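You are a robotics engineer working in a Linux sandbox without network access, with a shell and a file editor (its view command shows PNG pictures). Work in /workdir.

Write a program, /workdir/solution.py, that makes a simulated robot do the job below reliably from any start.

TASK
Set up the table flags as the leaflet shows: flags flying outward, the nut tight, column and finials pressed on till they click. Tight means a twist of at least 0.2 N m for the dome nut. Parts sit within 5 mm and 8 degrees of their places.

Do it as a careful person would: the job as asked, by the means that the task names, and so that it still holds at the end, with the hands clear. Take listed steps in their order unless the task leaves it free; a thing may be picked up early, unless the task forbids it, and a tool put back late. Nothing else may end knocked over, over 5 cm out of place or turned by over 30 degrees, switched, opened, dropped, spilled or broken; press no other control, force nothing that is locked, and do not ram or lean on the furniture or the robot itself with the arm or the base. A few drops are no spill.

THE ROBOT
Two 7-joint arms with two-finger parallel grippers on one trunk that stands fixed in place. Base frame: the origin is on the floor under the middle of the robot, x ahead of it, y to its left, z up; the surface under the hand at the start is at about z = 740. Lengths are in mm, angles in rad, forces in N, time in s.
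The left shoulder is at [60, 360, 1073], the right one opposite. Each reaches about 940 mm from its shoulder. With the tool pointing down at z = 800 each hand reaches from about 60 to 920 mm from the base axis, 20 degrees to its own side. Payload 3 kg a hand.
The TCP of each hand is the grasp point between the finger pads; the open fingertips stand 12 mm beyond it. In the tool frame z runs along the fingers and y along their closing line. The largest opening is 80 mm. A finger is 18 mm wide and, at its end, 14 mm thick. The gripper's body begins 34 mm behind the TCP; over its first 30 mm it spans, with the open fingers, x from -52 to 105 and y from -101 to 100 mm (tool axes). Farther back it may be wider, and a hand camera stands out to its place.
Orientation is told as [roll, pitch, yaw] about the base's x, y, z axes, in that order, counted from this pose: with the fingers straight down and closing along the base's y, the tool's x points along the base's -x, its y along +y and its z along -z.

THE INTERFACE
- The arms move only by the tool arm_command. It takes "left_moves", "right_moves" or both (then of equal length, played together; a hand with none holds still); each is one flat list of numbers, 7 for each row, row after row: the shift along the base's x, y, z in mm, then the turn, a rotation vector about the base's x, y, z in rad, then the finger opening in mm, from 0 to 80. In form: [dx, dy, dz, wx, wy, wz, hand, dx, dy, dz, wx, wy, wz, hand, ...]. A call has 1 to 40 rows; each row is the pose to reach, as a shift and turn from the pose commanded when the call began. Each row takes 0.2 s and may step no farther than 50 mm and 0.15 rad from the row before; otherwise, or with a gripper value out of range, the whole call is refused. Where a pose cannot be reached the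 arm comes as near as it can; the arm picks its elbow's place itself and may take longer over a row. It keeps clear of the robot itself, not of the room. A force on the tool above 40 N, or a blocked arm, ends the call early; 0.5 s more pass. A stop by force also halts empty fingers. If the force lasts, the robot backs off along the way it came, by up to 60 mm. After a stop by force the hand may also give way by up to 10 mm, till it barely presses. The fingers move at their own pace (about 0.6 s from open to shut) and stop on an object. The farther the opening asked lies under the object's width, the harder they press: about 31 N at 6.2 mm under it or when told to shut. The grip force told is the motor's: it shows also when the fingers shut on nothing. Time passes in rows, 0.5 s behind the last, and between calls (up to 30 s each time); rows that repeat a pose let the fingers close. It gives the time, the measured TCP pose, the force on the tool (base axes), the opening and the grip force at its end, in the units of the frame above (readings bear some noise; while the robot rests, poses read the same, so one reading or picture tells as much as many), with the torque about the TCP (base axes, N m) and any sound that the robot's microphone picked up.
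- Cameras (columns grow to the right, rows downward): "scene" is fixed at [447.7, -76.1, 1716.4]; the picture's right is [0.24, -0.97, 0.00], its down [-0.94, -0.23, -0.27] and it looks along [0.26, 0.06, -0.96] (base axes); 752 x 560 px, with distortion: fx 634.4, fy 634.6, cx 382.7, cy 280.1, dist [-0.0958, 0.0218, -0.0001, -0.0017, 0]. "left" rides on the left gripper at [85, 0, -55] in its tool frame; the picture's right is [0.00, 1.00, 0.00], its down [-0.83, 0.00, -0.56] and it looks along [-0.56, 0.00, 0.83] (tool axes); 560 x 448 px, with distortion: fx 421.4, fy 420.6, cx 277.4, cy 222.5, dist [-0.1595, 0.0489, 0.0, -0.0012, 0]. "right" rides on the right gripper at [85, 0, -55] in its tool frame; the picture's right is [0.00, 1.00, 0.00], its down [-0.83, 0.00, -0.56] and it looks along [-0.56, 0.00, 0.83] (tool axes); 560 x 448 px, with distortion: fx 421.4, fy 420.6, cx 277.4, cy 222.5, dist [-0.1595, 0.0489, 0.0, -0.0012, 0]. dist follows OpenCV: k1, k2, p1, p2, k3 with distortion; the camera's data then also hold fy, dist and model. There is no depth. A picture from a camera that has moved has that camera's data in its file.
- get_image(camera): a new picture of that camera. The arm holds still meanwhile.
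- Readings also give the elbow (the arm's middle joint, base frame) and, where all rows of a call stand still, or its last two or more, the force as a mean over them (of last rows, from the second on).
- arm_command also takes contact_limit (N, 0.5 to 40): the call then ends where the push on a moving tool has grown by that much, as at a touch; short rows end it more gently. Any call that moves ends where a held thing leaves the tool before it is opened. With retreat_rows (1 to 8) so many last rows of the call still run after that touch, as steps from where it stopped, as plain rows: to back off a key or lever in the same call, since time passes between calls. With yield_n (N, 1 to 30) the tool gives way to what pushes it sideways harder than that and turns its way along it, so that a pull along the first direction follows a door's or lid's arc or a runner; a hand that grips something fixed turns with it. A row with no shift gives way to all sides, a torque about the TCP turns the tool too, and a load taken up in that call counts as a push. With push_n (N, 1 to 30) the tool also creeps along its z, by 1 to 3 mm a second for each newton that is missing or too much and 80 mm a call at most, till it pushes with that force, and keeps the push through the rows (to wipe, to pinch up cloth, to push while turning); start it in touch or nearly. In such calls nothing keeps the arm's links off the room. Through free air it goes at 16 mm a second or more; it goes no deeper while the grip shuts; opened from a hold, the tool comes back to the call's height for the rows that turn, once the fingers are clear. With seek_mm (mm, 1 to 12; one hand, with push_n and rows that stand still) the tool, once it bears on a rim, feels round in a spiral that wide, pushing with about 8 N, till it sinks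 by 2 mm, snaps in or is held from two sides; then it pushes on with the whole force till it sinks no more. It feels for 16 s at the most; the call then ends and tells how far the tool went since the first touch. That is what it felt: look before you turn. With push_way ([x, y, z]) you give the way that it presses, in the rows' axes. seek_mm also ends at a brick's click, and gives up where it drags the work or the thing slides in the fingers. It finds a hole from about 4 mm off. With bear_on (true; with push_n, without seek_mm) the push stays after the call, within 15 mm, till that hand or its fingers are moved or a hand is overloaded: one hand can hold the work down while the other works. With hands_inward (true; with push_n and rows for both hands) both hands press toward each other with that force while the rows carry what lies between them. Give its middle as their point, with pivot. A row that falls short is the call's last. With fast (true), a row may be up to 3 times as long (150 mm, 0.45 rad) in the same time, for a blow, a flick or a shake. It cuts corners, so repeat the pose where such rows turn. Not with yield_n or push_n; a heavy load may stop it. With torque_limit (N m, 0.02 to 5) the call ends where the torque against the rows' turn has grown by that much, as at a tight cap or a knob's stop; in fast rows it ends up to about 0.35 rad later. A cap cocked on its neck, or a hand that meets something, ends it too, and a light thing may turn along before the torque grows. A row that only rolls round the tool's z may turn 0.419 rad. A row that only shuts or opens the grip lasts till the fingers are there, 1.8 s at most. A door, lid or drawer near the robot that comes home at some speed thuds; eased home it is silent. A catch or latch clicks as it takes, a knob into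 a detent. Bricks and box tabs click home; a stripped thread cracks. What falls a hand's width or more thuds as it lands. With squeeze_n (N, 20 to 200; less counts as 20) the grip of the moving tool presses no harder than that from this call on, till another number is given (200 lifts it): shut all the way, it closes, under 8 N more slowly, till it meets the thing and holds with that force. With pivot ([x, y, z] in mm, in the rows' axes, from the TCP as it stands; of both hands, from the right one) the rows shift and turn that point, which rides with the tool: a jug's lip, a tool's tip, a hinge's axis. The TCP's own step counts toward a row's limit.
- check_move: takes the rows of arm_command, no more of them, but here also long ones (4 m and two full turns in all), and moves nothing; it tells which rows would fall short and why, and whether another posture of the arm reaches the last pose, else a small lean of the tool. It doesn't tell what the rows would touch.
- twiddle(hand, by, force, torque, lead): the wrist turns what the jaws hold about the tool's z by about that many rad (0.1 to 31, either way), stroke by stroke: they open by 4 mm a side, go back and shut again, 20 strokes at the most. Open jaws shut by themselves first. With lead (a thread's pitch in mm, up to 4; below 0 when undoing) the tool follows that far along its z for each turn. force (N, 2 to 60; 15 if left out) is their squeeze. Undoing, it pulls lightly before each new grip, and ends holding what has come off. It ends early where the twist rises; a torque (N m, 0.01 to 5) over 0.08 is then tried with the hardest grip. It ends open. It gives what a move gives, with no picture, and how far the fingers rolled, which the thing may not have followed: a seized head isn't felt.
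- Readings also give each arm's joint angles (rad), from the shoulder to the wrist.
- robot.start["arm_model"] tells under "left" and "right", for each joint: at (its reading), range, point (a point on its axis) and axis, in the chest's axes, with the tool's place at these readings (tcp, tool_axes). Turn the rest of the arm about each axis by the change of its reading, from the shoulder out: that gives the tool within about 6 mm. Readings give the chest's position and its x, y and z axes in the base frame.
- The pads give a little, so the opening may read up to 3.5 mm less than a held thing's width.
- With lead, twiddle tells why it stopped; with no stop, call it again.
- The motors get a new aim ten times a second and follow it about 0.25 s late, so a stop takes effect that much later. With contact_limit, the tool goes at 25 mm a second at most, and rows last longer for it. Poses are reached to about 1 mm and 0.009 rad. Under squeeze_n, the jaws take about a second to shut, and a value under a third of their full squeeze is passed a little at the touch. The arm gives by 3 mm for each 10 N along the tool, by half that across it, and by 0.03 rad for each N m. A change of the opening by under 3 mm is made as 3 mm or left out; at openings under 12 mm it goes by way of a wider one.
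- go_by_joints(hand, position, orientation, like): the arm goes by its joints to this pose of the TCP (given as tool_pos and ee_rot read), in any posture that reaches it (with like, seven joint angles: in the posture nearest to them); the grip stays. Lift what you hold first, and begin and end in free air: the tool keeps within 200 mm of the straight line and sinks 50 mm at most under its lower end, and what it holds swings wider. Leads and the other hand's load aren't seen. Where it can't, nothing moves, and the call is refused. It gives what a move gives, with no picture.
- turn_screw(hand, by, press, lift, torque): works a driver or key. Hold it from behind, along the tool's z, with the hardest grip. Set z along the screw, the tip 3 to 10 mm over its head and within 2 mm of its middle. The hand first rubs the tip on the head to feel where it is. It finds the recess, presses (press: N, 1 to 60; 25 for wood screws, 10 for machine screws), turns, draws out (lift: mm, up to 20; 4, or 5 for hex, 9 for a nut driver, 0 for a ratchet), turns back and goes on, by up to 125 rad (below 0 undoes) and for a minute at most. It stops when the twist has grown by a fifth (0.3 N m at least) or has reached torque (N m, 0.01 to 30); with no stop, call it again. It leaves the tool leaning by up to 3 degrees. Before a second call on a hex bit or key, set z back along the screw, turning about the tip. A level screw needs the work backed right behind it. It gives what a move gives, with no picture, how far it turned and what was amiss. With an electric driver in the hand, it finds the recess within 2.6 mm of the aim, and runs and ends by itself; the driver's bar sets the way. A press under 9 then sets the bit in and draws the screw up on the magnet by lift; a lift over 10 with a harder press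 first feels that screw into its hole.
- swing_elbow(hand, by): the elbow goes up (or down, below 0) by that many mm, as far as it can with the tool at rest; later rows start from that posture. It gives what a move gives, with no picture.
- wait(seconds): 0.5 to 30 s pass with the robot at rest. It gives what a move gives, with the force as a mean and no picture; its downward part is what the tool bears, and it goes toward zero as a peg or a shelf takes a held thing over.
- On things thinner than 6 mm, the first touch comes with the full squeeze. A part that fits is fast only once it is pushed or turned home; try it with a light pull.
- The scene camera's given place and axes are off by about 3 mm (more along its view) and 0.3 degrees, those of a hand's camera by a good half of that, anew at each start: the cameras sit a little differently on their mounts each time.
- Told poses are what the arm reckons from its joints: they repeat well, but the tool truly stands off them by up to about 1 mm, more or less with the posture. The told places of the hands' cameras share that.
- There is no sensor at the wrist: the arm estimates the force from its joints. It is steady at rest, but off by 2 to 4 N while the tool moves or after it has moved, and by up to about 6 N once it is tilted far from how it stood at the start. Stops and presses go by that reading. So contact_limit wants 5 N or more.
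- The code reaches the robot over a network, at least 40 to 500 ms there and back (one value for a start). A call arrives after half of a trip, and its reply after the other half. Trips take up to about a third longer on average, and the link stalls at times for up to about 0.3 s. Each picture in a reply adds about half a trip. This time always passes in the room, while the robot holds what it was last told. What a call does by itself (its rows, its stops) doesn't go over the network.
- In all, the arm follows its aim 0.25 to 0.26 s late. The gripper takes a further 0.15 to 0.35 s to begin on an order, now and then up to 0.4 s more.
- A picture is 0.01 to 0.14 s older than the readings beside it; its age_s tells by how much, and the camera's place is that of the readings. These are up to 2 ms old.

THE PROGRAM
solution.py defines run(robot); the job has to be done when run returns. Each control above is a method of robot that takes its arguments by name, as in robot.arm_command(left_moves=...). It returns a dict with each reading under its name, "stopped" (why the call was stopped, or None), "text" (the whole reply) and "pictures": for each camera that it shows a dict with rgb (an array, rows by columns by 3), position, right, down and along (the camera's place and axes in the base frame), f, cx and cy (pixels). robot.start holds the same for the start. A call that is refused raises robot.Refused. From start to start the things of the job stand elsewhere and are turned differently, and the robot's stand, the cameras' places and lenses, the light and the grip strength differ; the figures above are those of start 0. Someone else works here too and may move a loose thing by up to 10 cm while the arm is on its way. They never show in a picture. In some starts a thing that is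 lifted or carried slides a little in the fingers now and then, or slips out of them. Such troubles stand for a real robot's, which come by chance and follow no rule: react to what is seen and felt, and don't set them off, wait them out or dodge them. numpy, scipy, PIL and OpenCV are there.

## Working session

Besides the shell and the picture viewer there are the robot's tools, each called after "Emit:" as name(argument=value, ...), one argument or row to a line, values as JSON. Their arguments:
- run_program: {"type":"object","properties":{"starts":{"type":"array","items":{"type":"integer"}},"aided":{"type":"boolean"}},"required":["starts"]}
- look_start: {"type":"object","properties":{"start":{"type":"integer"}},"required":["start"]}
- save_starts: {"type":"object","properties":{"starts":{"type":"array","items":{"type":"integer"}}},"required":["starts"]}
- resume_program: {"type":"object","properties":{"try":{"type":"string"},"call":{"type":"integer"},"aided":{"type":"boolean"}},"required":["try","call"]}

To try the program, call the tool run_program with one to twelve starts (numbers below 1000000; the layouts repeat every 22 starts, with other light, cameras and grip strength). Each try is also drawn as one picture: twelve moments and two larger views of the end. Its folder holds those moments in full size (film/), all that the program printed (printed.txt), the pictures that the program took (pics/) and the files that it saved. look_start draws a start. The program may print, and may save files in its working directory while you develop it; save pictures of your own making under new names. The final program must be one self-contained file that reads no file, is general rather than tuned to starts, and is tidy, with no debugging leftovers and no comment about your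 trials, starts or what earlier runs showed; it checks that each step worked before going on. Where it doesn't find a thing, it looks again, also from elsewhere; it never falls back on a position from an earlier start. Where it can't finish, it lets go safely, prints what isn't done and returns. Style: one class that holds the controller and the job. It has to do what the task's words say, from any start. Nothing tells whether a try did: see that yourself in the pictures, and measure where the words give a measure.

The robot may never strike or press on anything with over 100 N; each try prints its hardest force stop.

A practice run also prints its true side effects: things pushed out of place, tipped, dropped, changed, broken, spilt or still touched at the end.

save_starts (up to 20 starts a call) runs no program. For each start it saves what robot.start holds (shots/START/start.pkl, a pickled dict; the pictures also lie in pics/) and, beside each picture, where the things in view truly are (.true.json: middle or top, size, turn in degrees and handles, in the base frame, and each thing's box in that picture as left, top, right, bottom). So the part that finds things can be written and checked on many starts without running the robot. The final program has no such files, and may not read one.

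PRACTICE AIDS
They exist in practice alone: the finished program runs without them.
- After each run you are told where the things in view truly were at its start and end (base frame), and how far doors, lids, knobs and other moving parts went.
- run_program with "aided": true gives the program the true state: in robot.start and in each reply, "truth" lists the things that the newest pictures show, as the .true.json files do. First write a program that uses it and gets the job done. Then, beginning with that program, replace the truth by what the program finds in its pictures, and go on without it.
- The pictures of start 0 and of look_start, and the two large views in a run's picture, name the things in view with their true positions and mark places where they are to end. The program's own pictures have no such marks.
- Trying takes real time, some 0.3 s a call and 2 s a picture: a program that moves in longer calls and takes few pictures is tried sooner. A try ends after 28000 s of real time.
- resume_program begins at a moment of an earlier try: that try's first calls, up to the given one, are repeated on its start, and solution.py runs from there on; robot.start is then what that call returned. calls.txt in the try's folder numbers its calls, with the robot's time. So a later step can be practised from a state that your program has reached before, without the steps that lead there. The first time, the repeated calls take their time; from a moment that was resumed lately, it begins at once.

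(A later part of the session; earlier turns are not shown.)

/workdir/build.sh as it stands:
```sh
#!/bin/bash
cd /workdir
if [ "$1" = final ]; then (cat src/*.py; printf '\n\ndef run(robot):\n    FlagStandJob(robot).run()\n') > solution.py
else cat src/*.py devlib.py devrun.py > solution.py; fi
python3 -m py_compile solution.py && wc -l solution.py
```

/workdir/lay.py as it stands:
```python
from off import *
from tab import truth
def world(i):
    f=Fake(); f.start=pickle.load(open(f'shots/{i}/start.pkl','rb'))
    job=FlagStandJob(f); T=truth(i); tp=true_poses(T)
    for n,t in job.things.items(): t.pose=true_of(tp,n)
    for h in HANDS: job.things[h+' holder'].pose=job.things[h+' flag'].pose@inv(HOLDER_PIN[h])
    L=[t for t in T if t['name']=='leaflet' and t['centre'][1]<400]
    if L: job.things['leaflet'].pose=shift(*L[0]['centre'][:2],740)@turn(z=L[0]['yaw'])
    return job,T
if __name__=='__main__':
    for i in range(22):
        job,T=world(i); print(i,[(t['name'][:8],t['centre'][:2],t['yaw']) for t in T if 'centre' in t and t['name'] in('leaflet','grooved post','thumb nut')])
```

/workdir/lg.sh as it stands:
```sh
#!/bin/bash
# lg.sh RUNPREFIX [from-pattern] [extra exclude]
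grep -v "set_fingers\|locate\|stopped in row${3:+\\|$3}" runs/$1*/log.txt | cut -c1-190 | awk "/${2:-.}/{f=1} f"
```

```bash
cd /workdir && export OMP_NUM_THREADS=1 OPENBLAS_NUM_THREADS=1 MALLOC_TRIM_THRESHOLD_=1000000000 MALLOC_MMAP_THRESHOLD_=1000000000 && ./build.sh && (python3 dry.py "range(11)" > /tmp/d1.txt 2>&1 & python3 dry.py "range(11,22)" > /tmp/d2.txt 2>&1; wait; cut -c1-200 /tmp/d1.txt /tmp/d2.txt | tail -50)
```

```text
1845 solution.py
0 10s bas:R2/0>710,-73,-90 col:R0/0 yok:R6/0 nut:R7/0 lpol:L5/10 rpol:R4/10 lfla:L7/0 rfla:R13/0 lfin:L4/0 rfin:R4/0 sig:L18/10 OK
1 10s bas:R4/0>690,-34,-90 col:R0/0 yok:R5/0 nut:R6/0 lpol:L1/0 rpol:R2/0 lfla:L5/0 rfla:R5/0 lfin:L4/0 rfin:R4/0 sig:L2/0 OK
2 14s bas:R4/0>690,-85,-120 col:R1/0 yok:R10/0 nut:R3/0 lpol:L6/20 rpol:R3/10 lfla:L17/20 rfla:R11/10 lfin:R10/20 rfin:R9/10 sig:L2/0 OK
3 13s yok:L19/27>645,300 bas:L7/10>710,104,-120 col:L1/0 yok:L21/0 nut:L4/0 lpol:L3/10 rpol:R5/10 lfla:L9/0 rfla:R5/0 lfin:L9/10 rfin:L4/0 sig:L2/0 OK
4 10s bas:L8/10>710,89,-105 col:L0/0 yok:L9/0 nut:L4/0 lpol:L1/0 rpol:R6/20 lfla:L6/0 rfla:R8/10 lfin:L4/0 rfin:R4/0 sig:L3/0 OK
5 141s col:L47/25>615,225 bas:R6/0>690,-56,-75 col:L3/0 yok:L13/0 nut:R4/0 lpol:L3/10 lfin:L27/23>600,210 rpol:R2/0 lfla:L5/0 rfla:R5/0 lfin:L4/0 rfin:R4/0 sig:L2/0 OK
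6 9s bas:L5/10>730,24,-90 col:L3/0 yok:L7/0 nut:L5/0 lpol:L1/0 rpol:R1/0 lfla:L5/0 rfla:R6/0 lfin:L4/0 rfin:R5/0 sig:L5/0 OK
7 15s col:L8/0>570,375 nut:L11/18>570,-60 bas:L4/0>710,11,-90 col:L2/0 yok:L5/0 nut:L4/0 lpol:L1/0 rpol:R5/10 lfla:L5/0 rfla:R7/0 lfin:L4/0 rfin:R4/0 sig:L2/0 OK
8 25s col:L19/18>600,255 rfin:R1/0>570,-75 bas:R3/0>690,-11,-105 col:L1/0 yok:L6/0 nut:R3/0 lpol:L3/10 rpol:R1/0 lfla:L6/0 rfla:R5/0 lfin:L4/0 rfin:R4/0 sig:L2/0 OK
9 28s yok:R2/0>660,-315 lfin:L0/0>615,210 bas:R13/20>710,-59,-172 bas:R3/0>690,-59,-75 col:R0/0 yok:R5/0 nut:R4/0 lpol:L3/10 rpol:R3/0 lfla:L5/0 rfla:R9/10 lfin:L4/0 rfin:R4/0 sig:L4/0 OK
10 10s bas:L4/0>710,70,-105 col:L1/0 yok:L5/0 nut:L4/0 lpol:L2/0 rpol:R3/0 lfla:L6/0 rfla:R5/0 lfin:L4/0 rfin:R4/0 sig:L2/0 OK
11 17s lfin:L9/10>570,-150 bas:L4/10>730,50,-90 col:L2/0 yok:L7/0 nut:L5/0 lpol:L1/0 rpol:R5/10 lfla:L5/0 rfla:R7/0 lfin:L4/0 rfin:R5/0 sig:L3/0 OK
12 15s nut:R11/5>570,-225 bas:R5/0>710,-89,-75 col:R0/0 yok:R5/0 nut:R4/0 lpol:L4/10 rpol:R3/0 lfla:L5/0 rfla:R6/0 lfin:L13/10 rfin:R6/0 sig:L4/0 OK
13 12s nut:L13/15>570,-45 bas:L3/0>690,52,-105 col:L1/0 yok:L5/0 nut:L4/0 lpol:L2/0 rpol:R5/10 lfla:L5/0 rfla:R8/10 lfin:L8/10 rfin:R4/0 sig:L6/0 OK
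14 37s col:L28/35>615,195 lfin:L1/0>675,300 bas:R4/0>690,-28,-90 rfin:L11/15>570,-165 col:L2/0 yok:L10/0 nut:R3/0 lpol:L4/10 rpol:R2/0 lfla:L5/0 rfla:R6/0 lfin:L4/0 rfin:R4/0 sig:L2/0 OK
15 12s yok:R7/12>570,120 bas:R3/0>690,-93,-90 col:R8/10 yok:R19/10 nut:R7/0 lpol:L1/0 rpol:R1/0 lfla:L5/0 rfla:R5/0 lfin:L4/0 rfin:R4/0 sig:L2/0 OK
16 42s bas:L4/0>690,6,-90 col:L1/0 yok:L5/0 nut:R4/0 lpol:L4/10 rpol:R3/0 rfin:R17/20>585,-60 lfla:L7/0 rfla:R12/10 lfin:L8/0 rfin:R4/0 sig:L13/10 OK
17 19s lfin:L22/18>585,-15 bas:R1/0>690,-68,-105 col:L7/10 yok:R5/0 nut:R3/0 lpol:L5/10 rpol:R4/10 lfla:L8/0 rfla:R10/10 lfin:L6/0 rfin:R4/0 sig:L6/0 OK
18 16s rfin:L27/37>570,300 bas:L3/0>690,7,-120 col:R1/0 yok:L11/0 nut:R3/0 lpol:L3/10 rpol:R1/0 lfla:L9/0 rfla:R8/10 lfin:L8/10 rfin:L6/0 sig:L2/0 OK
19 10s bas:R8/0>710,-31,-90 col:L3/0 yok:R5/0 nut:R4/0 lpol:L2/0 rpol:R3/0 lfla:L5/0 rfla:R5/0 lfin:L8/10 rfin:R4/0 sig:L2/0 OK
20 101s rfin:R31/37>600,-165 bas:R2/0>690,-63,-75 col:R0/0 yok:R5/0 nut:R4/0 lpol:L1/0 rpol:R6/20 lfla:L5/0 rfla:R14/20 lfin:L4/0 rfin:R4/0 sig:L4/0 OK
21 15s yok:L18/20>585,120 nut:L23/30>585,15 bas:L1/0>690,25,-90 col:L1/0 yok:L8/0 nut:L3/0 lpol:L1/0 rpol:R1/0 lfla:L5/0 rfla:R5/0 lfin:L4/0 rfin:R4/0 sig:L2/0 OK
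```

Emit:
run_program(
  starts=[110,111,112,113,114,115,116,117,118,119,120,121],
  aided=true,
)

```text
start 110: the program ran to its end; ended at 1274 s after 443 calls; force stops 0; side effects: none; picture: runs/027_start110/film.png
truly, at the start (base frame, mm): flag stand base middle [743.0, -61.0, 756.0], turned -142.0 degrees; two socket yoke middle [632.0, -236.0, 760.0], turned -66.0 degrees; flag pole middle [808.0, 89.0, 847.0], turned -101.0 degrees; blue flag middle [764.0, 150.0, 789.0], turned 79.0 degrees; flag pole middle [822.0, -203.0, 847.0], turned -85.0 degrees; red flag middle [772.0, -256.0, 789.0], turned -85.0 degrees; welcome sign middle [717.0, 154.0, 770.0], turned -101.0 degrees; square column middle [526.0, 90.0, 773.0], turned 148.0 degrees; dome nut middle [621.0, 159.0, 750.0], turned 22.0 degrees; spear finial middle [634.0, 97.0, 755.0], turned -100.0 degrees; spear finial middle [571.0, -263.0, 755.0], turned 167.0 degrees; flag holder middle [768.0, 144.0, 763.0], turned -101.0 degrees; grooved post middle [775.0, 481.0, 834.0], turned -90.0 degrees; thumb nut middle [655.0, 480.0, 748.0], turned 180.0 degrees
truly, at the end (base frame, mm): flag stand base middle [710.0, -72.0, 756.0], turned -91.0 degrees; two socket yoke middle [722.0, -72.0, 824.0], turned 89.0 degrees; flag pole middle [723.0, -6.0, 902.0], turned -76.0 degrees; blue flag middle [724.0, 56.0, 930.0], turned 89.0 degrees; flag pole middle [721.0, -137.0, 902.0], turned -107.0 degrees; red flag middle [720.0, -200.0, 930.0], turned -91.0 degrees; welcome sign middle [717.0, 154.0, 770.0], turned -101.0 degrees; square column middle [722.0, -72.0, 791.0], turned 89.0 degrees; dome nut middle [722.0, -72.0, 825.0], turned 122.0 degrees; spear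 finial middle [840.0, -10.0, 747.0], turned -13.0 degrees; spear finial middle [571.0, -263.0, 755.0], turned 167.0 degrees
the left finial does not click
the left finial is not in its place
no hand can move the left finial
the left finial is not where it was
no hand can move the left finial
no hand can move the left finial
no hand can move the left finial
the left finial is not where it was
no hand can move the left finial
the right arm fell short
Not done: the left finial is not fitted, the right finial is not fitted, the sign is not fitted

start 111: the program ran to its end; ended at 1318 s after 586 calls; force stops 0; side effects: none; picture: runs/027_start111/film.png
truly, at the start (base frame, mm): flag stand base middle [746.0, -20.0, 756.0], turned 102.0 degrees; two socket yoke middle [580.0, -274.0, 760.0], turned 100.0 degrees; flag pole middle [720.0, 171.0, 847.0], turned -105.0 degrees; blue flag middle [680.0, 235.0, 789.0], turned 75.0 degrees; flag pole middle [794.0, -219.0, 847.0], turned -96.0 degrees; red flag middle [735.0, -260.0, 789.0], turned -96.0 degrees; welcome sign middle [633.0, 242.0, 770.0], turned -105.0 degrees; square column middle [545.0, 179.0, 773.0], turned -52.0 degrees; dome nut middle [616.0, 77.0, 750.0], turned -18.0 degrees; spear finial middle [560.0, 49.0, 755.0], turned -106.0 degrees; spear finial middle [569.0, -16.0, 755.0], turned -89.0 degrees; flag holder middle [741.0, -256.0, 763.0], turned -96.0 degrees; flag holder middle [684.0, 229.0, 763.0], turned -105.0 degrees; thumb nut middle [655.0, 530.0, 748.0], turned -180.0 degrees; leaflet middle [1009.0, -44.0, 873.0], turned -84.0 degrees
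truly, at the end (base frame, mm): flag stand base middle [691.0, -35.0, 756.0], turned -90.0 degrees; two socket yoke middle [703.0, -35.0, 824.0], turned -91.0 degrees; flag pole middle [705.0, 31.0, 902.0], turned -120.0 degrees; blue flag middle [705.0, 93.0, 930.0], turned 90.0 degrees; flag pole middle [703.0, -101.0, 902.0], turned -91.0 degrees; red flag middle [704.0, -163.0, 930.0], turned -89.0 degrees; welcome sign middle [657.0, -34.0, 776.0], turned -90.0 degrees; square column middle [703.0, -35.0, 791.0], turned -90.0 degrees; dome nut middle [703.0, -35.0, 825.0], turned -34.0 degrees; spear finial middle [705.0, 52.0, 998.0], turned 82.0 degrees; spear finial middle [702.0, -122.0, 998.0], turned 52.0 degrees
the left finial does not click
the left pole is not where it was
the left pole is not where it was
the left finial does not click
the left pole is not where it was
the left pole is not where it was
the right pole is not where it was
the right finial does not click
the right pole is not where it was
the right finial does not stand where it was put
The table flags are set up.

start 112: the program ran to its end; ended at 821 s after 368 calls; force stops 0; side effects: none; picture: runs/027_start112/film.png
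truly, at the start (base frame, mm): flag stand base middle [774.0, -83.0, 756.0], turned 19.0 degrees; two socket yoke middle [622.0, -8.0, 760.0], turned -95.0 degrees; flag pole middle [836.0, 132.0, 847.0], turned -51.0 degrees; blue flag middle [761.0, 138.0, 789.0], turned 129.0 degrees; flag pole middle [826.0, -284.0, 847.0], turned -110.0 degrees; red flag middle [759.0, -310.0, 789.0], turned -110.0 degrees; welcome sign middle [727.0, 105.0, 770.0], turned -51.0 degrees; square column middle [606.0, 107.0, 773.0], turned 114.0 degrees; dome nut middle [635.0, -332.0, 750.0], turned -26.0 degrees; spear finial middle [581.0, -41.0, 755.0], turned -129.0 degrees; spear finial middle [585.0, -172.0, 755.0], turned -164.0 degrees; flag holder middle [767.0, 138.0, 763.0], turned -51.0 degrees; flag holder middle [765.0, -307.0, 763.0], turned -110.0 degrees
truly, at the end (base frame, mm): flag stand base middle [691.0, -86.0, 756.0], turned -121.0 degrees; two socket yoke middle [701.0, -92.0, 824.0], turned -121.0 degrees; flag pole middle [736.0, -36.0, 902.0], turned -35.0 degrees; blue flag middle [768.0, 18.0, 930.0], turned 59.0 degrees; flag pole middle [667.0, -148.0, 902.0], turned -123.0 degrees; red flag middle [633.0, -200.0, 930.0], turned -123.0 degrees; welcome sign middle [662.0, -68.0, 776.0], turned -121.0 degrees; square column middle [701.0, -92.0, 791.0], turned 59.0 degrees; dome nut middle [701.0, -92.0, 825.0], turned 29.0 degrees; spear finial middle [747.0, -17.0, 998.0], turned -91.0 degrees; spear finial middle [655.0, -166.0, 998.0], turned -96.0 degrees
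The table flags are set up.

start 113: the program ran to its end; ended at 1381 s after 586 calls; force stops 0; side effects: none; picture: runs/027_start113/film.png
truly, at the start (base frame, mm): flag stand base middle [818.0, 111.0, 756.0], turned -21.0 degrees; two socket yoke middle [913.0, 304.0, 760.0], turned -103.0 degrees; flag pole middle [822.0, 359.0, 847.0], turned -58.0 degrees; blue flag middle [748.0, 373.0, 789.0], turned 123.0 degrees; flag pole middle [782.0, -36.0, 847.0], turned -81.0 degrees; red flag middle [736.0, -92.0, 789.0], turned -81.0 degrees; welcome sign middle [711.0, 344.0, 770.0], turned -57.0 degrees; square column middle [621.0, 205.0, 773.0], turned -58.0 degrees; dome nut middle [610.0, 88.0, 750.0], turned 108.0 degrees; spear finial middle [675.0, 188.0, 755.0], turned -56.0 degrees; spear finial middle [614.0, 160.0, 755.0], turned -168.0 degrees; flag holder middle [740.0, -86.0, 763.0], turned -81.0 degrees; flag holder middle [755.0, 372.0, 763.0], turned -57.0 degrees
truly, at the end (base frame, mm): flag stand base middle [710.0, 102.0, 756.0], turned -120.0 degrees; two socket yoke middle [720.0, 96.0, 824.0], turned 59.0 degrees; flag pole middle [753.0, 152.0, 902.0], turned -37.0 degrees; blue flag middle [785.0, 206.0, 930.0], turned 60.0 degrees; flag pole middle [687.0, 39.0, 902.0], turned -90.0 degrees; red flag middle [655.0, -14.0, 930.0], turned -121.0 degrees; welcome sign middle [680.0, 119.0, 776.0], turned -120.0 degrees; square column middle [720.0, 96.0, 791.0], turned 150.0 degrees; dome nut middle [720.0, 96.0, 825.0], turned 171.0 degrees; spear finial middle [765.0, 171.0, 998.0], turned 7.0 degrees; spear finial middle [676.0, 20.0, 998.0], turned -45.0 degrees
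the left pole is not to be seen
the base is not where it was
the column slipped out of the fingers
the left pole is not where it was
the right finial does not click
the right pole is not where it was
the right finial does not click
the right finial does not stand where it was put
The table flags are set up.

start 114: the program ran to its end; ended at 1321 s after 527 calls; force stops 0; side effects: none; picture: runs/027_start114/film.png
truly, at the start (base frame, mm): flag stand base middle [796.0, 69.0, 756.0], turned -169.0 degrees; two socket yoke middle [610.0, 0.0, 760.0], turned 92.0 degrees; flag pole middle [793.0, 288.0, 847.0], turned -61.0 degrees; blue flag middle [721.0, 307.0, 789.0], turned 119.0 degrees; flag pole middle [831.0, -113.0, 847.0], turned -118.0 degrees; red flag middle [761.0, -130.0, 789.0], turned -118.0 degrees; welcome sign middle [682.0, 280.0, 770.0], turned -61.0 degrees; square column middle [580.0, 232.0, 773.0], turned 140.0 degrees; dome nut middle [592.0, -89.0, 750.0], turned 91.0 degrees; spear finial middle [609.0, 93.0, 755.0], turned 85.0 degrees; spear finial middle [515.0, 58.0, 755.0], turned 119.0 degrees; flag holder middle [768.0, -128.0, 763.0], turned -118.0 degrees; flag holder middle [727.0, 305.0, 763.0], turned -61.0 degrees
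truly, at the end (base frame, mm): flag stand base middle [710.0, 90.0, 756.0], turned -105.0 degrees; two socket yoke middle [722.0, 87.0, 824.0], turned 75.0 degrees; flag pole middle [739.0, 150.0, 902.0], turned -76.0 degrees; blue flag middle [756.0, 210.0, 930.0], turned 74.0 degrees; flag pole middle [705.0, 23.0, 902.0], turned -121.0 degrees; red flag middle [689.0, -37.0, 930.0], turned -105.0 degrees; welcome sign middle [682.0, 280.0, 770.0], turned -61.0 degrees; square column middle [722.0, 87.0, 791.0], turned 165.0 degrees; dome nut middle [722.0, 87.0, 825.0], turned 6.0 degrees; spear finial middle [780.0, 208.0, 747.0], turned -7.0 degrees; spear finial middle [515.0, 58.0, 755.0], turned 119.0 degrees
the base is not where it was
the left finial does not click
the left pole is not where it was
the left finial does not click
the left finial does not click
the left pole is not where it was
the left finial is not in its place
no hand can move the left finial
no hand can move the left finial
no hand can move the left finial
no hand can move the left finial
no hand can move the left finial
Not done: the left finial is not fitted, the right finial is not fitted, the sign is not fitted

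start 115: the program ran to its end; ended at 1189 s after 477 calls; force stops 0; side effects: none; picture: runs/027_start115/film.png
truly, at the start (base frame, mm): flag stand base middle [776.0, -31.0, 756.0], turned -180.0 degrees; two socket yoke middle [590.0, 121.0, 760.0], turned 112.0 degrees; flag pole middle [798.0, 145.0, 847.0], turned -87.0 degrees; blue flag middle [741.0, 194.0, 789.0], turned 93.0 degrees; flag pole middle [797.0, -208.0, 847.0], turned -77.0 degrees; red flag middle [755.0, -267.0, 789.0], turned -77.0 degrees; welcome sign middle [694.0, 187.0, 770.0], turned -87.0 degrees; square column middle [893.0, 91.0, 773.0], turned 139.0 degrees; dome nut middle [603.0, -136.0, 750.0], turned 81.0 degrees; spear finial middle [899.0, 149.0, 755.0], turned 69.0 degrees; spear finial middle [541.0, -108.0, 755.0], turned 7.0 degrees; flag holder middle [746.0, 190.0, 763.0], turned -87.0 degrees; flag holder middle [759.0, -261.0, 763.0], turned -77.0 degrees; grooved post middle [775.0, 481.0, 834.0], turned -90.0 degrees
truly, at the end (base frame, mm): flag stand base middle [691.0, -55.0, 756.0], turned -76.0 degrees; two socket yoke middle [703.0, -52.0, 824.0], turned 106.0 degrees; flag pole middle [685.0, 12.0, 902.0], turned -75.0 degrees; blue flag middle [669.0, 72.0, 930.0], turned 104.0 degrees; flag pole middle [721.0, -115.0, 902.0], turned -74.0 degrees; red flag middle [737.0, -175.0, 930.0], turned -75.0 degrees; welcome sign middle [694.0, 187.0, 770.0], turned -87.0 degrees; square column middle [703.0, -52.0, 791.0], turned -75.0 degrees; dome nut middle [703.0, -52.0, 825.0], turned 145.0 degrees; spear finial middle [557.0, 100.0, 747.0], turned 174.0 degrees; spear finial middle [541.0, -108.0, 755.0], turned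 7.0 degrees
the left finial does not click
the left pole is not where it was
the left pole is not where it was
the left finial does not click
the left pole is not where it was
the left pole is not where it was
the left finial has slid in the fingers
the left pole is not where it was
the left finial does not stand where it was put
Not done: the left finial is not fitted, the right finial is not fitted, the sign is not fitted

start 116: the program ran to its end; ended at 393 s after 112 calls; force stops 0; side effects: none; picture: runs/027_start116/film.png
truly, at the start (base frame, mm): flag stand base middle [756.0, 25.0, 756.0], turned -98.0 degrees; two socket yoke middle [613.0, 41.0, 760.0], turned -44.0 degrees; flag pole middle [779.0, 203.0, 847.0], turned -108.0 degrees; blue flag middle [744.0, 269.0, 789.0], turned 72.0 degrees; flag pole middle [699.0, -145.0, 847.0], turned -104.0 degrees; red flag middle [635.0, -178.0, 789.0], turned -104.0 degrees; welcome sign middle [698.0, 279.0, 770.0], turned -108.0 degrees; square column middle [545.0, 246.0, 773.0], turned 83.0 degrees; dome nut middle [594.0, 186.0, 750.0], turned -64.0 degrees; spear finial middle [596.0, 119.0, 755.0], turned 41.0 degrees; spear finial middle [585.0, 239.0, 755.0], turned -171.0 degrees; flag holder middle [641.0, -175.0, 763.0], turned -104.0 degrees
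truly, at the end (base frame, mm): flag stand base middle [756.0, 25.0, 756.0], turned -98.0 degrees; two socket yoke middle [613.0, 41.0, 760.0], turned -44.0 degrees; flag pole middle [779.0, 203.0, 847.0], turned -108.0 degrees; blue flag middle [744.0, 269.0, 789.0], turned 72.0 degrees; flag pole middle [699.0, -145.0, 847.0], turned -104.0 degrees; red flag middle [635.0, -178.0, 789.0], turned -104.0 degrees; welcome sign middle [698.0, 279.0, 770.0], turned -108.0 degrees; square column middle [545.0, 246.0, 773.0], turned 83.0 degrees; dome nut middle [594.0, 186.0, 750.0], turned -64.0 degrees; spear finial middle [596.0, 119.0, 755.0], turned 41.0 degrees; spear finial middle [585.0, 239.0, 755.0], turned -171.0 degrees
the right pole is not to be seen
the right pole is not to be seen
the right pole is not to be seen
the right pole is not to be seen
the right pole is not to be seen
Not done: the column is not fitted, the yoke is not fitted, the nut is not fitted, the left pole is not fitted, the right pole is not fitted, the left flag is not fitted, the right flag is not fitted, the left finial is not fitted, the right finial is not fitted, the sign is not fitted, the nut is not tight

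start 117: the program ran to its end; ended at 1525 s after 523 calls; force stops 0; side effects: none; picture: runs/027_start117/film.png
truly, at the start (base frame, mm): flag stand base middle [727.0, 16.0, 756.0], turned -90.0 degrees; two socket yoke middle [587.0, 58.0, 760.0], turned -30.0 degrees; flag pole middle [769.0, 209.0, 847.0], turned -97.0 degrees; blue flag middle [721.0, 267.0, 789.0], turned 83.0 degrees; flag pole middle [823.0, -144.0, 847.0], turned -73.0 degrees; red flag middle [785.0, -205.0, 789.0], turned -73.0 degrees; welcome sign middle [674.0, 268.0, 770.0], turned -97.0 degrees; square column middle [669.0, 379.0, 773.0], turned 56.0 degrees; dome nut middle [825.0, 45.0, 750.0], turned 99.0 degrees; spear finial middle [584.0, 151.0, 755.0], turned 6.0 degrees; spear finial middle [634.0, -254.0, 755.0], turned -140.0 degrees; flag holder middle [725.0, 262.0, 763.0], turned -97.0 degrees; grooved post middle [775.0, 581.0, 834.0], turned -90.0 degrees; flag holder middle [788.0, -199.0, 763.0], turned -73.0 degrees; thumb nut middle [655.0, 580.0, 748.0], turned 180.0 degrees; grooved post middle [775.0, 646.0, 834.0], turned -90.0 degrees
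truly, at the end (base frame, mm): flag stand base middle [709.0, 13.0, 756.0], turned -91.0 degrees; two socket yoke middle [721.0, 13.0, 824.0], turned -88.0 degrees; flag pole middle [719.0, 78.0, 902.0], turned -118.0 degrees; blue flag middle [721.0, 267.0, 789.0], turned 83.0 degrees; flag pole middle [823.0, -144.0, 847.0], turned -73.0 degrees; red flag middle [785.0, -205.0, 789.0], turned -73.0 degrees; welcome sign middle [674.0, 268.0, 770.0], turned -97.0 degrees; square column middle [721.0, 13.0, 791.0], turned -1.0 degrees; dome nut middle [721.0, 13.0, 825.0], turned 149.0 degrees; spear finial middle [584.0, 151.0, 755.0], turned 6.0 degrees; spear finial middle [634.0, -254.0, 755.0], turned -140.0 degrees
the column slipped out of the fingers
the right pole is not where it was
the column slipped out of the fingers
the column slipped out of the fingers
the yoke slipped out of the fingers
the right pole is not where it was
the right pole is not where it was
the right pole is not where it was
the right pole is not where it was
the right pole is not where it was
Not done: the right pole is not fitted, the left flag is not fitted, the right flag is not fitted, the left finial is not fitted, the right finial is not fitted, the sign is not fitted

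start 118: the program ran to its end; ended at 926 s after 381 calls; force stops 0; side effects: none; picture: runs/027_start118/film.png
truly, at the start (base frame, mm): flag stand base middle [739.0, -9.0, 756.0], turned 163.0 degrees; two socket yoke middle [599.0, 182.0, 760.0], turned -13.0 degrees; flag pole middle [801.0, 168.0, 847.0], turned -102.0 degrees; blue flag middle [758.0, 230.0, 789.0], turned 78.0 degrees; flag pole middle [706.0, -183.0, 847.0], turned -52.0 degrees; red flag middle [692.0, -254.0, 789.0], turned -52.0 degrees; welcome sign middle [711.0, 235.0, 770.0], turned -102.0 degrees; square column middle [826.0, 105.0, 773.0], turned 125.0 degrees; dome nut middle [540.0, 7.0, 750.0], turned 148.0 degrees; spear finial middle [570.0, 121.0, 755.0], turned 75.0 degrees; spear finial middle [644.0, -118.0, 755.0], turned 49.0 degrees; flag holder middle [693.0, -247.0, 763.0], turned -52.0 degrees; flag holder middle [762.0, 224.0, 763.0], turned -102.0 degrees; thumb nut middle [655.0, 530.0, 748.0], turned 180.0 degrees; grooved post middle [775.0, 531.0, 834.0], turned -90.0 degrees
truly, at the end (base frame, mm): flag stand base middle [690.0, -9.0, 756.0], turned -105.0 degrees; two socket yoke middle [702.0, -12.0, 824.0], turned -106.0 degrees; flag pole middle [720.0, 51.0, 902.0], turned -91.0 degrees; blue flag middle [737.0, 111.0, 930.0], turned 74.0 degrees; flag pole middle [684.0, -75.0, 902.0], turned -30.0 degrees; red flag middle [610.0, 220.0, 777.0], turned 45.0 degrees; welcome sign middle [711.0, 235.0, 770.0], turned -102.0 degrees; square column middle [702.0, -12.0, 791.0], turned 75.0 degrees; dome nut middle [702.0, -12.0, 825.0], turned 169.0 degrees; spear finial middle [570.0, 121.0, 755.0], turned 75.0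 degrees; spear finial middle [572.0, -73.0, 755.0], turned 105.0 degrees
the right pole is not to be seen
the right pole is not where it was
the right pole is not where it was
the right pole is not where it was
the right pole is not where it was
the right pole is not where it was
Not done: the right flag is not fitted, the left finial is not fitted, the right finial is not fitted, the sign is not fitted

start 119: the program ran to its end; ended at 840 s after 386 calls; force stops 0; side effects: none; picture: runs/027_start119/film.png
truly, at the start (base frame, mm): flag stand base middle [815.0, -5.0, 756.0], turned -172.0 degrees; two socket yoke middle [676.0, -46.0, 760.0], turned 96.0 degrees; flag pole middle [806.0, 155.0, 847.0], turned -85.0 degrees; blue flag middle [747.0, 202.0, 789.0], turned 96.0 degrees; flag pole middle [796.0, -177.0, 847.0], turned -65.0 degrees; red flag middle [767.0, -243.0, 789.0], turned -65.0 degrees; welcome sign middle [701.0, 193.0, 770.0], turned -84.0 degrees; square column middle [614.0, -119.0, 773.0], turned -94.0 degrees; dome nut middle [599.0, -60.0, 750.0], turned 8.0 degrees; spear finial middle [639.0, 51.0, 755.0], turned 141.0 degrees; spear finial middle [646.0, -234.0, 755.0], turned -101.0 degrees; flag holder middle [770.0, -237.0, 763.0], turned -65.0 degrees; flag holder middle [753.0, 198.0, 763.0], turned -84.0 degrees
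truly, at the end (base frame, mm): flag stand base middle [691.0, -57.0, 756.0], turned -77.0 degrees; two socket yoke middle [702.0, -54.0, 824.0], turned 104.0 degrees; flag pole middle [687.0, 10.0, 902.0], turned -60.0 degrees; blue flag middle [673.0, 71.0, 930.0], turned 103.0 degrees; flag pole middle [718.0, -118.0, 902.0], turned -76.0 degrees; red flag middle [733.0, -179.0, 930.0], turned -76.0 degrees; welcome sign middle [701.0, 192.0, 770.0], turned -84.0 degrees; square column middle [703.0, -54.0, 791.0], turned -77.0 degrees; dome nut middle [703.0, -54.0, 825.0], turned 65.0 degrees; spear finial middle [615.0, 210.0, 755.0], turned 139.0 degrees; spear finial middle [646.0, -234.0, 755.0], turned -101.0 degrees
the left pole is not where it was
the left pole is not where it was
the left pole is not where it was
the left pole is not where it was
the left pole is not where it was
Not done: the left finial is not fitted, the right finial is not fitted, the sign is not fitted

start 120: the program ran to its end; ended at 431 s after 112 calls; force stops 0; side effects: none; picture: runs/027_start120/film.png
truly, at the start (base frame, mm): flag stand base middle [783.0, 95.0, 756.0], turned -55.0 degrees; two socket yoke middle [578.0, -57.0, 760.0], turned -94.0 degrees; flag pole middle [792.0, 244.0, 847.0], turned -110.0 degrees; blue flag middle [759.0, 311.0, 789.0], turned 70.0 degrees; flag pole middle [761.0, -66.0, 847.0], turned -65.0 degrees; red flag middle [732.0, -132.0, 789.0], turned -65.0 degrees; welcome sign middle [714.0, 323.0, 770.0], turned -110.0 degrees; square column middle [608.0, 345.0, 773.0], turned -141.0 degrees; dome nut middle [637.0, 155.0, 750.0], turned 128.0 degrees; spear finial middle [559.0, 34.0, 755.0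], turned -23.0 degrees; spear finial middle [625.0, 64.0, 755.0], turned 85.0 degrees; flag holder middle [735.0, -126.0, 763.0], turned -65.0 degrees; flag holder middle [762.0, 305.0, 763.0], turned -110.0 degrees; thumb nut middle [655.0, 630.0, 748.0], turned 180.0 degrees
truly, at the end (base frame, mm): flag stand base middle [783.0, 95.0, 756.0], turned -55.0 degrees; two socket yoke middle [578.0, -57.0, 760.0], turned -94.0 degrees; flag pole middle [792.0, 244.0, 847.0], turned -110.0 degrees; blue flag middle [759.0, 311.0, 789.0], turned 70.0 degrees; flag pole middle [761.0, -66.0, 847.0], turned -65.0 degrees; red flag middle [732.0, -132.0, 789.0], turned -65.0 degrees; welcome sign middle [714.0, 323.0, 770.0], turned -110.0 degrees; square column middle [608.0, 345.0, 773.0], turned -141.0 degrees; dome nut middle [637.0, 155.0, 750.0], turned 128.0 degrees; spear finial middle [559.0, 34.0, 755.0], turned -23.0 degrees; spear finial middle [625.0, 64.0, 755.0], turned 85.0 degrees
the right pole is not to be seen
the left pole is not where it was
the right pole is not to be seen
the right pole is not to be seen
the right pole is not to be seen
the right pole is not to be seen
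Not done: the column is not fitted, the yoke is not fitted, the nut is not fitted, the left pole is not fitted, the right pole is not fitted, the left flag is not fitted, the right flag is not fitted, the left finial is not fitted, the right finial is not fitted, the sign is not fitted, the nut is not tight

start 121: the program ran to its end; ended at 1344 s after 609 calls; force stops 0; side effects: none; picture: runs/027_start121/film.png
truly, at the start (base frame, mm): flag stand base middle [738.0, 19.0, 756.0], turned -90.0 degrees; two socket yoke middle [575.0, 101.0, 760.0], turned 92.0 degrees; flag pole middle [736.0, 234.0, 847.0], turned -77.0 degrees; blue flag middle [671.0, 272.0, 789.0], turned 103.0 degrees; flag pole middle [814.0, -127.0, 847.0], turned -90.0 degrees; red flag middle [760.0, -174.0, 789.0], turned -90.0 degrees; welcome sign middle [627.0, 257.0, 770.0], turned -77.0 degrees; square column middle [555.0, 199.0, 773.0], turned -69.0 degrees; dome nut middle [646.0, 94.0, 750.0], turned -89.0 degrees; spear finial middle [576.0, -78.0, 755.0], turned 176.0 degrees; spear finial middle [823.0, 86.0, 755.0], turned 102.0 degrees; flag holder middle [765.0, -169.0, 763.0], turned -90.0 degrees; flag holder middle [677.0, 269.0, 763.0], turned -77.0 degrees
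truly, at the end (base frame, mm): flag stand base middle [732.0, 49.0, 756.0], turned -91.0 degrees; two socket yoke middle [744.0, 49.0, 824.0], turned 88.0 degrees; flag pole middle [746.0, 115.0, 902.0], turned -76.0 degrees; blue flag middle [747.0, 177.0, 930.0], turned 89.0 degrees; flag pole middle [742.0, -16.0, 902.0], turned -108.0 degrees; red flag middle [740.0, -79.0, 930.0], turned -91.0 degrees; welcome sign middle [698.0, 51.0, 776.0], turned -91.0 degrees; square column middle [744.0, 49.0, 791.0], turned -1.0 degrees; dome nut middle [744.0, 49.0, 825.0], turned 173.0 degrees; spear finial middle [742.0, -38.0, 998.0], turned -137.0 degrees; spear finial middle [747.0, 136.0, 998.0], turned 44.0 degrees
the left finial does not click
the left pole is not where it was
the left pole is not where it was
the left finial does not click
the left finial is not in its place
the right finial does not click
the right finial does not click
the right finial does not click
The table flags are set up.
```

```bash
cd /workdir && ./lg.sh 027_start110 "install.left finial" | head -50; grep "locate.*pole" runs/027_start116*/log.txt | cut -c1-200; diff <(cat src_bak2/b_shapes.py) src/b_shapes.py
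```

```text
[277 p54 t658] install(left finial)
[277 p54 t658] pick(left finial, plan(left,4.6,tilt 0))
    [282 p55 t672] refresh(left finial, [rec]) -> True  left finial s=0.65 err [-0.   0.   0.3] 0.2
    [282 p55 t672] feel(left, [634.  97. 775.]/164, 10, 4) -> False  [0.9, -0.6, 1.3] 0.39 28.0 0.0 [634.   97.5 775.2]
    [284 p56 t675] refresh(left finial, [rec,rec]) -> True  left finial s=0.66 err [0.  0.1 0.3] -0.3
    [284 p56 t675] feel(left, [634.   97.1 755. ]/165, 10, 4) -> False  [2.6, -1.0, 2.3] 0.09 28.0 0.0 [634.2  96.8 754.5]
    [286 p56 t679] feel(left, [634.1  96.8 766.4]/165, 20, 3) -> False  [2.1, 0.2, -1.7] 0.01 12.8 43.0 [634.5  97.2 766.3]
[287 p56 t681] insert(left, left finial, [0. 0. 0.]/-150)
    [291 p57 t690] refit_grip(left, left finial, [rec]) -> False  left finial s=0.36 err [ 0.2 -0.   0.3] -0.1 [0.9, -0.3, 2.0] 0.15 12.8 43.3 [ 694.3    4.7 1025.6]
    [293 p58 t694] refit_grip(left, left finial, [rec]) -> False  left finial s=0.39 err [ 0.6 -0.1  0.3] -0.1 [-1.1, -1.0, 1.9] 0.14 12.8 43.1 [ 752.6   37.7 1017.6]
    [293 p58 t694] refit_grip(left, left finial, [rec,rec]) -> False  left finial s=0.40 err [ 0.6 -0.1  0.3] -0.1 [-1.1, -1.0, 1.9] 0.14 12.8 43.1 [ 752.6   37.7 1017.6]
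    [293 p58 t694] refresh(left pole, [rec,rec]) -> True  left pole s=0.33 err [ 0.5 -0.2 -0.6] 0.1
    [287 p56 t681] line_up(left, left finial, [0. 0. 0.]/-150) -> [723.9  11.7 982.4]/-60 2.4s [-1.1, -1.0, 1.9] 0.14 12.8 43.1 [ 752.6   37.7 1017.6]
    [293 p58 t694] feel(left, [ 724.2   19.1 1016.2]/120, 9) -> False  [2.8, 0.1, 1.3] -0.04 12.8 43.3 [ 724.7   19.2 1016.4]
    [294 p58 t700] feel(left, [ 724.2   18.4 1013.3]/120, 9) -> False  [1.5, -0.7, 2.3] 0.2 12.8 42.9 [ 723.9   18.7 1014.3]
    [295 p58 t702] feel(left, [ 724.2   18.  1011.3]/120, 9) -> False  [0.8, -0.5, 2.4] 0.14 12.8 43.4 [ 724.1   18.2 1010.7]
    [296 p58 t703] feel(left, [ 724.1   16.3 1003.5]/120, 7, 1) -> False  [1.8, 0.6, 0.9] 0.1 12.8 42.5 [ 724.9   15.5 1003. ]
    [297 p58 t706] feel(left, [ 724.1   15.8 1001.6]/120, 7, 1) -> False  [2.0, 0.0, 1.5] 0.0 12.8 43.6 [ 723.3   16.1 1002.5]
    [298 p58 t707] feel(left, [724.1  14.4 995.2]/120, 7, 1) -> True  [1.9, 1.2, 1.7] 0.07 12.8 42.8 [724.6  15.7 998.9]
    [293 p58 t694] lower(left, left finial, [723.9  11.7 982.4]/-60) -> 2.39  [1.9, 1.2, 1.7] 0.07 12.8 42.8 [724.6  15.7 998.9]
    [300 p59 t710] refit_grip(left, left finial, [rec]) -> True  left finial s=0.51 err [  0.8  -3.4 -16.6] 0.5 [1.9, 1.2, 1.7] 0.07 12.8 42.8 [724.6  15.5 998.8]
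    [300 p59 t710] press(left, left finial, [723.9  11.7 982.4]/-60, 32) -> False  [1.9, 1.2, 1.7] 0.07 12.8 42.8 [724.6  15.5 998.8]
    [300 p59 t710] feel(left, [ 724.8   20.9 1023.2]/120, 5, 1) -> False  [0.6, -1.4, -0.2] 0.26 12.8 42.8 [ 723.9   20.4 1022.5]
PRINT the left finial does not click
[301 p59 t717] look_at_stand()
[301 p59 t717] views_of([710.7 -71.2 854.4], 327.08, [base,column])
    [306 p61 t736] refresh(yoke, [rec,rec]) -> True  yoke s=0.64 err [ 1.1  0.1 -0.7] -0.9
    [306 p61 t736] refresh(left pole, [rec,rec]) -> True  left pole s=0.32 err [ 1.7 -0.4 -0.7] 0.1
    [306 p61 t736] refresh(right pole, [rec,rec]) -> True  right pole s=0.33 err [ 1.4 -1.4 -0.9] 0.1
    [306 p61 t736] refresh(left flag, [rec,rec]) -> True  left flag s=0.65 err [1.5 0.6 0.8] -0.0
    [306 p61 t736] refresh(right flag, [rec,rec]) -> True  right flag s=0.58 err [ 2.2 -2.3  0.2] 0.3
[306 p61 t736] install(left finial)
[306 p61 t736] pick(left finial, plan(left,2.5,tilt 22))
[306 p61 t736] insert(left, left finial, [-0.  0.  0.]/90)
    [308 p62 t742] refit_grip(left, left finial, [rec]) -> False  left finial s=0.21 err [  5.8  -3.1 -15.6] 0.4 [-0.1, -2.9, 2.5] 0.16 12.8 43.4 [ 719.7   58.  1030. ]
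    [310 p63 t745] refit_grip(left, left finial, [rec]) -> False  left finial s=0.22 err [  6.3  -2.7 -15.1] 0.4 [2.3, 0.7, 3.6] -0.04 12.8 43.2 [ 719.1   -9.5 1044.4]
    [310 p63 t745] refit_grip(left, left finial, [rec,rec]) -> False  left finial s=0.22 err [  6.3  -2.7 -15. ] 0.4 [2.3, 0.7, 3.6] -0.04 12.8 43.2 [ 719.1   -9.5 1044.4]
    [310 p63 t745] refresh(left pole, [rec,rec]) -> True  left pole s=0.26 err [ 1.1 -0.1 -0.8] 0.1
    [306 p61 t736] line_up(left, left finial, [-0.  0.  0.]/90) -> [724.   12.1 982.2]/179 1.3s [2.3, 0.7, 3.6] -0.04 12.8 43.2 [ 719.1   -9.5 1044.4]
    [310 p63 t745] feel(left, [ 718.9   23.  1031.1]/4, 9) -> False  [2.9, -1.8, 5.0] 0.08 12.8 42.4 [ 718.8   22.8 1032. ]
    [311 p63 t751] feel(left, [ 718.9   22.3 1028.2]/4, 9) -> False  [1.4, -0.2, 4.9] 0.15 12.8 43.3 [ 719.    22.9 1027.5]
    [312 p63 t753] feel(left, [ 718.9   21.9 1026.2]/4, 9) -> False  [2.4, 0.4, 5.1] 0.18 12.8 43.5 [ 718.3   21.8 1026.2]
    [313 p63 t754] feel(left, [ 718.9   20.1 1018.4]/4, 7, 1) -> False  [1.9, -0.6, 4.5] 0.16 12.8 42.9 [ 719.3   20.2 1018.2]
    [314 p63 t756] feel(left, [ 718.9   19.7 1016.5]/4, 7, 1) -> False  [2.1, -0.2, 4.3] -0.03 12.8 42.8 [ 718.7   19.4 1017. ]
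    [315 p63 t758] feel(left, [ 718.9   18.2 1010.1]/4, 7, 1) -> False  [2.7, -0.8, 4.9] 0.13 12.8 43.1 [ 718.4   18.3 1010. ]
    [310 p63 t745] lower(left, left finial, [724.   12.1 982.2]/179) -> -1.61  [2.7, -0.8, 4.9] 0.13 12.8 43.1 [ 718.4   18.3 1010. ]
    [317 p64 t760] refit_grip(left, left finial, [rec]) -> False  left finial s=0.19 err [  6.5  -3.3 -15.5] -0.5 [2.7, -0.8, 4.9] 0.13 12.8 43.1 [ 718.4   18.1 1010.1]
    [317 p64 t760] press(left, left finial, [724.   12.1 982.2]/179, 32) -> False  [4.5, -0.7, 4.9] 0.02 12.8 42.7 [ 718.9   17.6 1007.2]
    [319 p64 t764] feel(left, [ 718.9   23.1 1031.6]/5, 5, 1) -> True  [1.8, -1.4, 0.3] -0.09 12.8 43.0 [ 718.4   20.7 1024.2]
[320 p64 t768] let_go(left, 29, [ 718.3   29.9 1065.2]/5)
    [21 p8 t52] locate(left pole, [rec,rec]) -> True  left pole s=0.32 err [ 0.9  0.1 -0. ] -0.2
    [21 p8 t52] locate(right pole, [rec,rec]) -> False 
    [43 p16 t122] locate(left pole, [rec,rec]) -> True  left pole s=0.30 err [ 0.8  0.1 -0. ] -0.2
    [43 p16 t122] locate(right pole, [rec,rec]) -> False 
    [65 p24 t204] locate(left pole, [rec,rec]) -> True  left pole s=0.30 err [ 0.9  0.3 -0. ] -0.2
    [65 p24 t204] locate(right pole, [rec,rec]) -> False 
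    [87 p32 t283] locate(left pole, [rec,rec]) -> True  left pole s=0.31 err [ 0.7  0.3 -0. ] -0.2
    [87 p32 t283] locate(right pole, [rec,rec]) -> False 
    [109 p40 t360] locate(left pole, [rec,rec]) -> True  left pole s=0.34 err [ 0.9  0.2 -0.1] -0.2
    [109 p40 t360] locate(right pole, [rec,rec]) -> False 
71,72c71,73
<             shapes[hand + " pole"] = [lathe([(0, 3), (POLE_SHOULDER, 3)]), lathe([(POLE_SHOULDER, 2), (189.6, 2)]),
<                                       lathe([(88, 6.5), (COLLAR_TOP, 6.5)], colour="gold")]
---
>             shapes[hand + " pole"] = [lathe([(88, 6.5), (COLLAR_TOP, 6.5)], colour="gold"),
>                                       lathe([(0, 3), (POLE_SHOULDER, 3)], colour="silver"),
>                                       lathe([(POLE_SHOULDER, 2), (189.6, 2)])]
91c92
<                                   pose=None, score=0, on=None, grip=None, taken=None, fitted=False)
---
>                                   pose=None, score=0, on=None, grip=None, taken=None, fitted=False, lost_at=None, tries=0, moves=0)
92a94,95
>         things["sign"].marks = [(colour, grid(x=(32, 8))[:, :3] + z * UP)
>                                 for colour, z in (("blue", 4.5), ("pale", 13), ("pale", 32))]
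```

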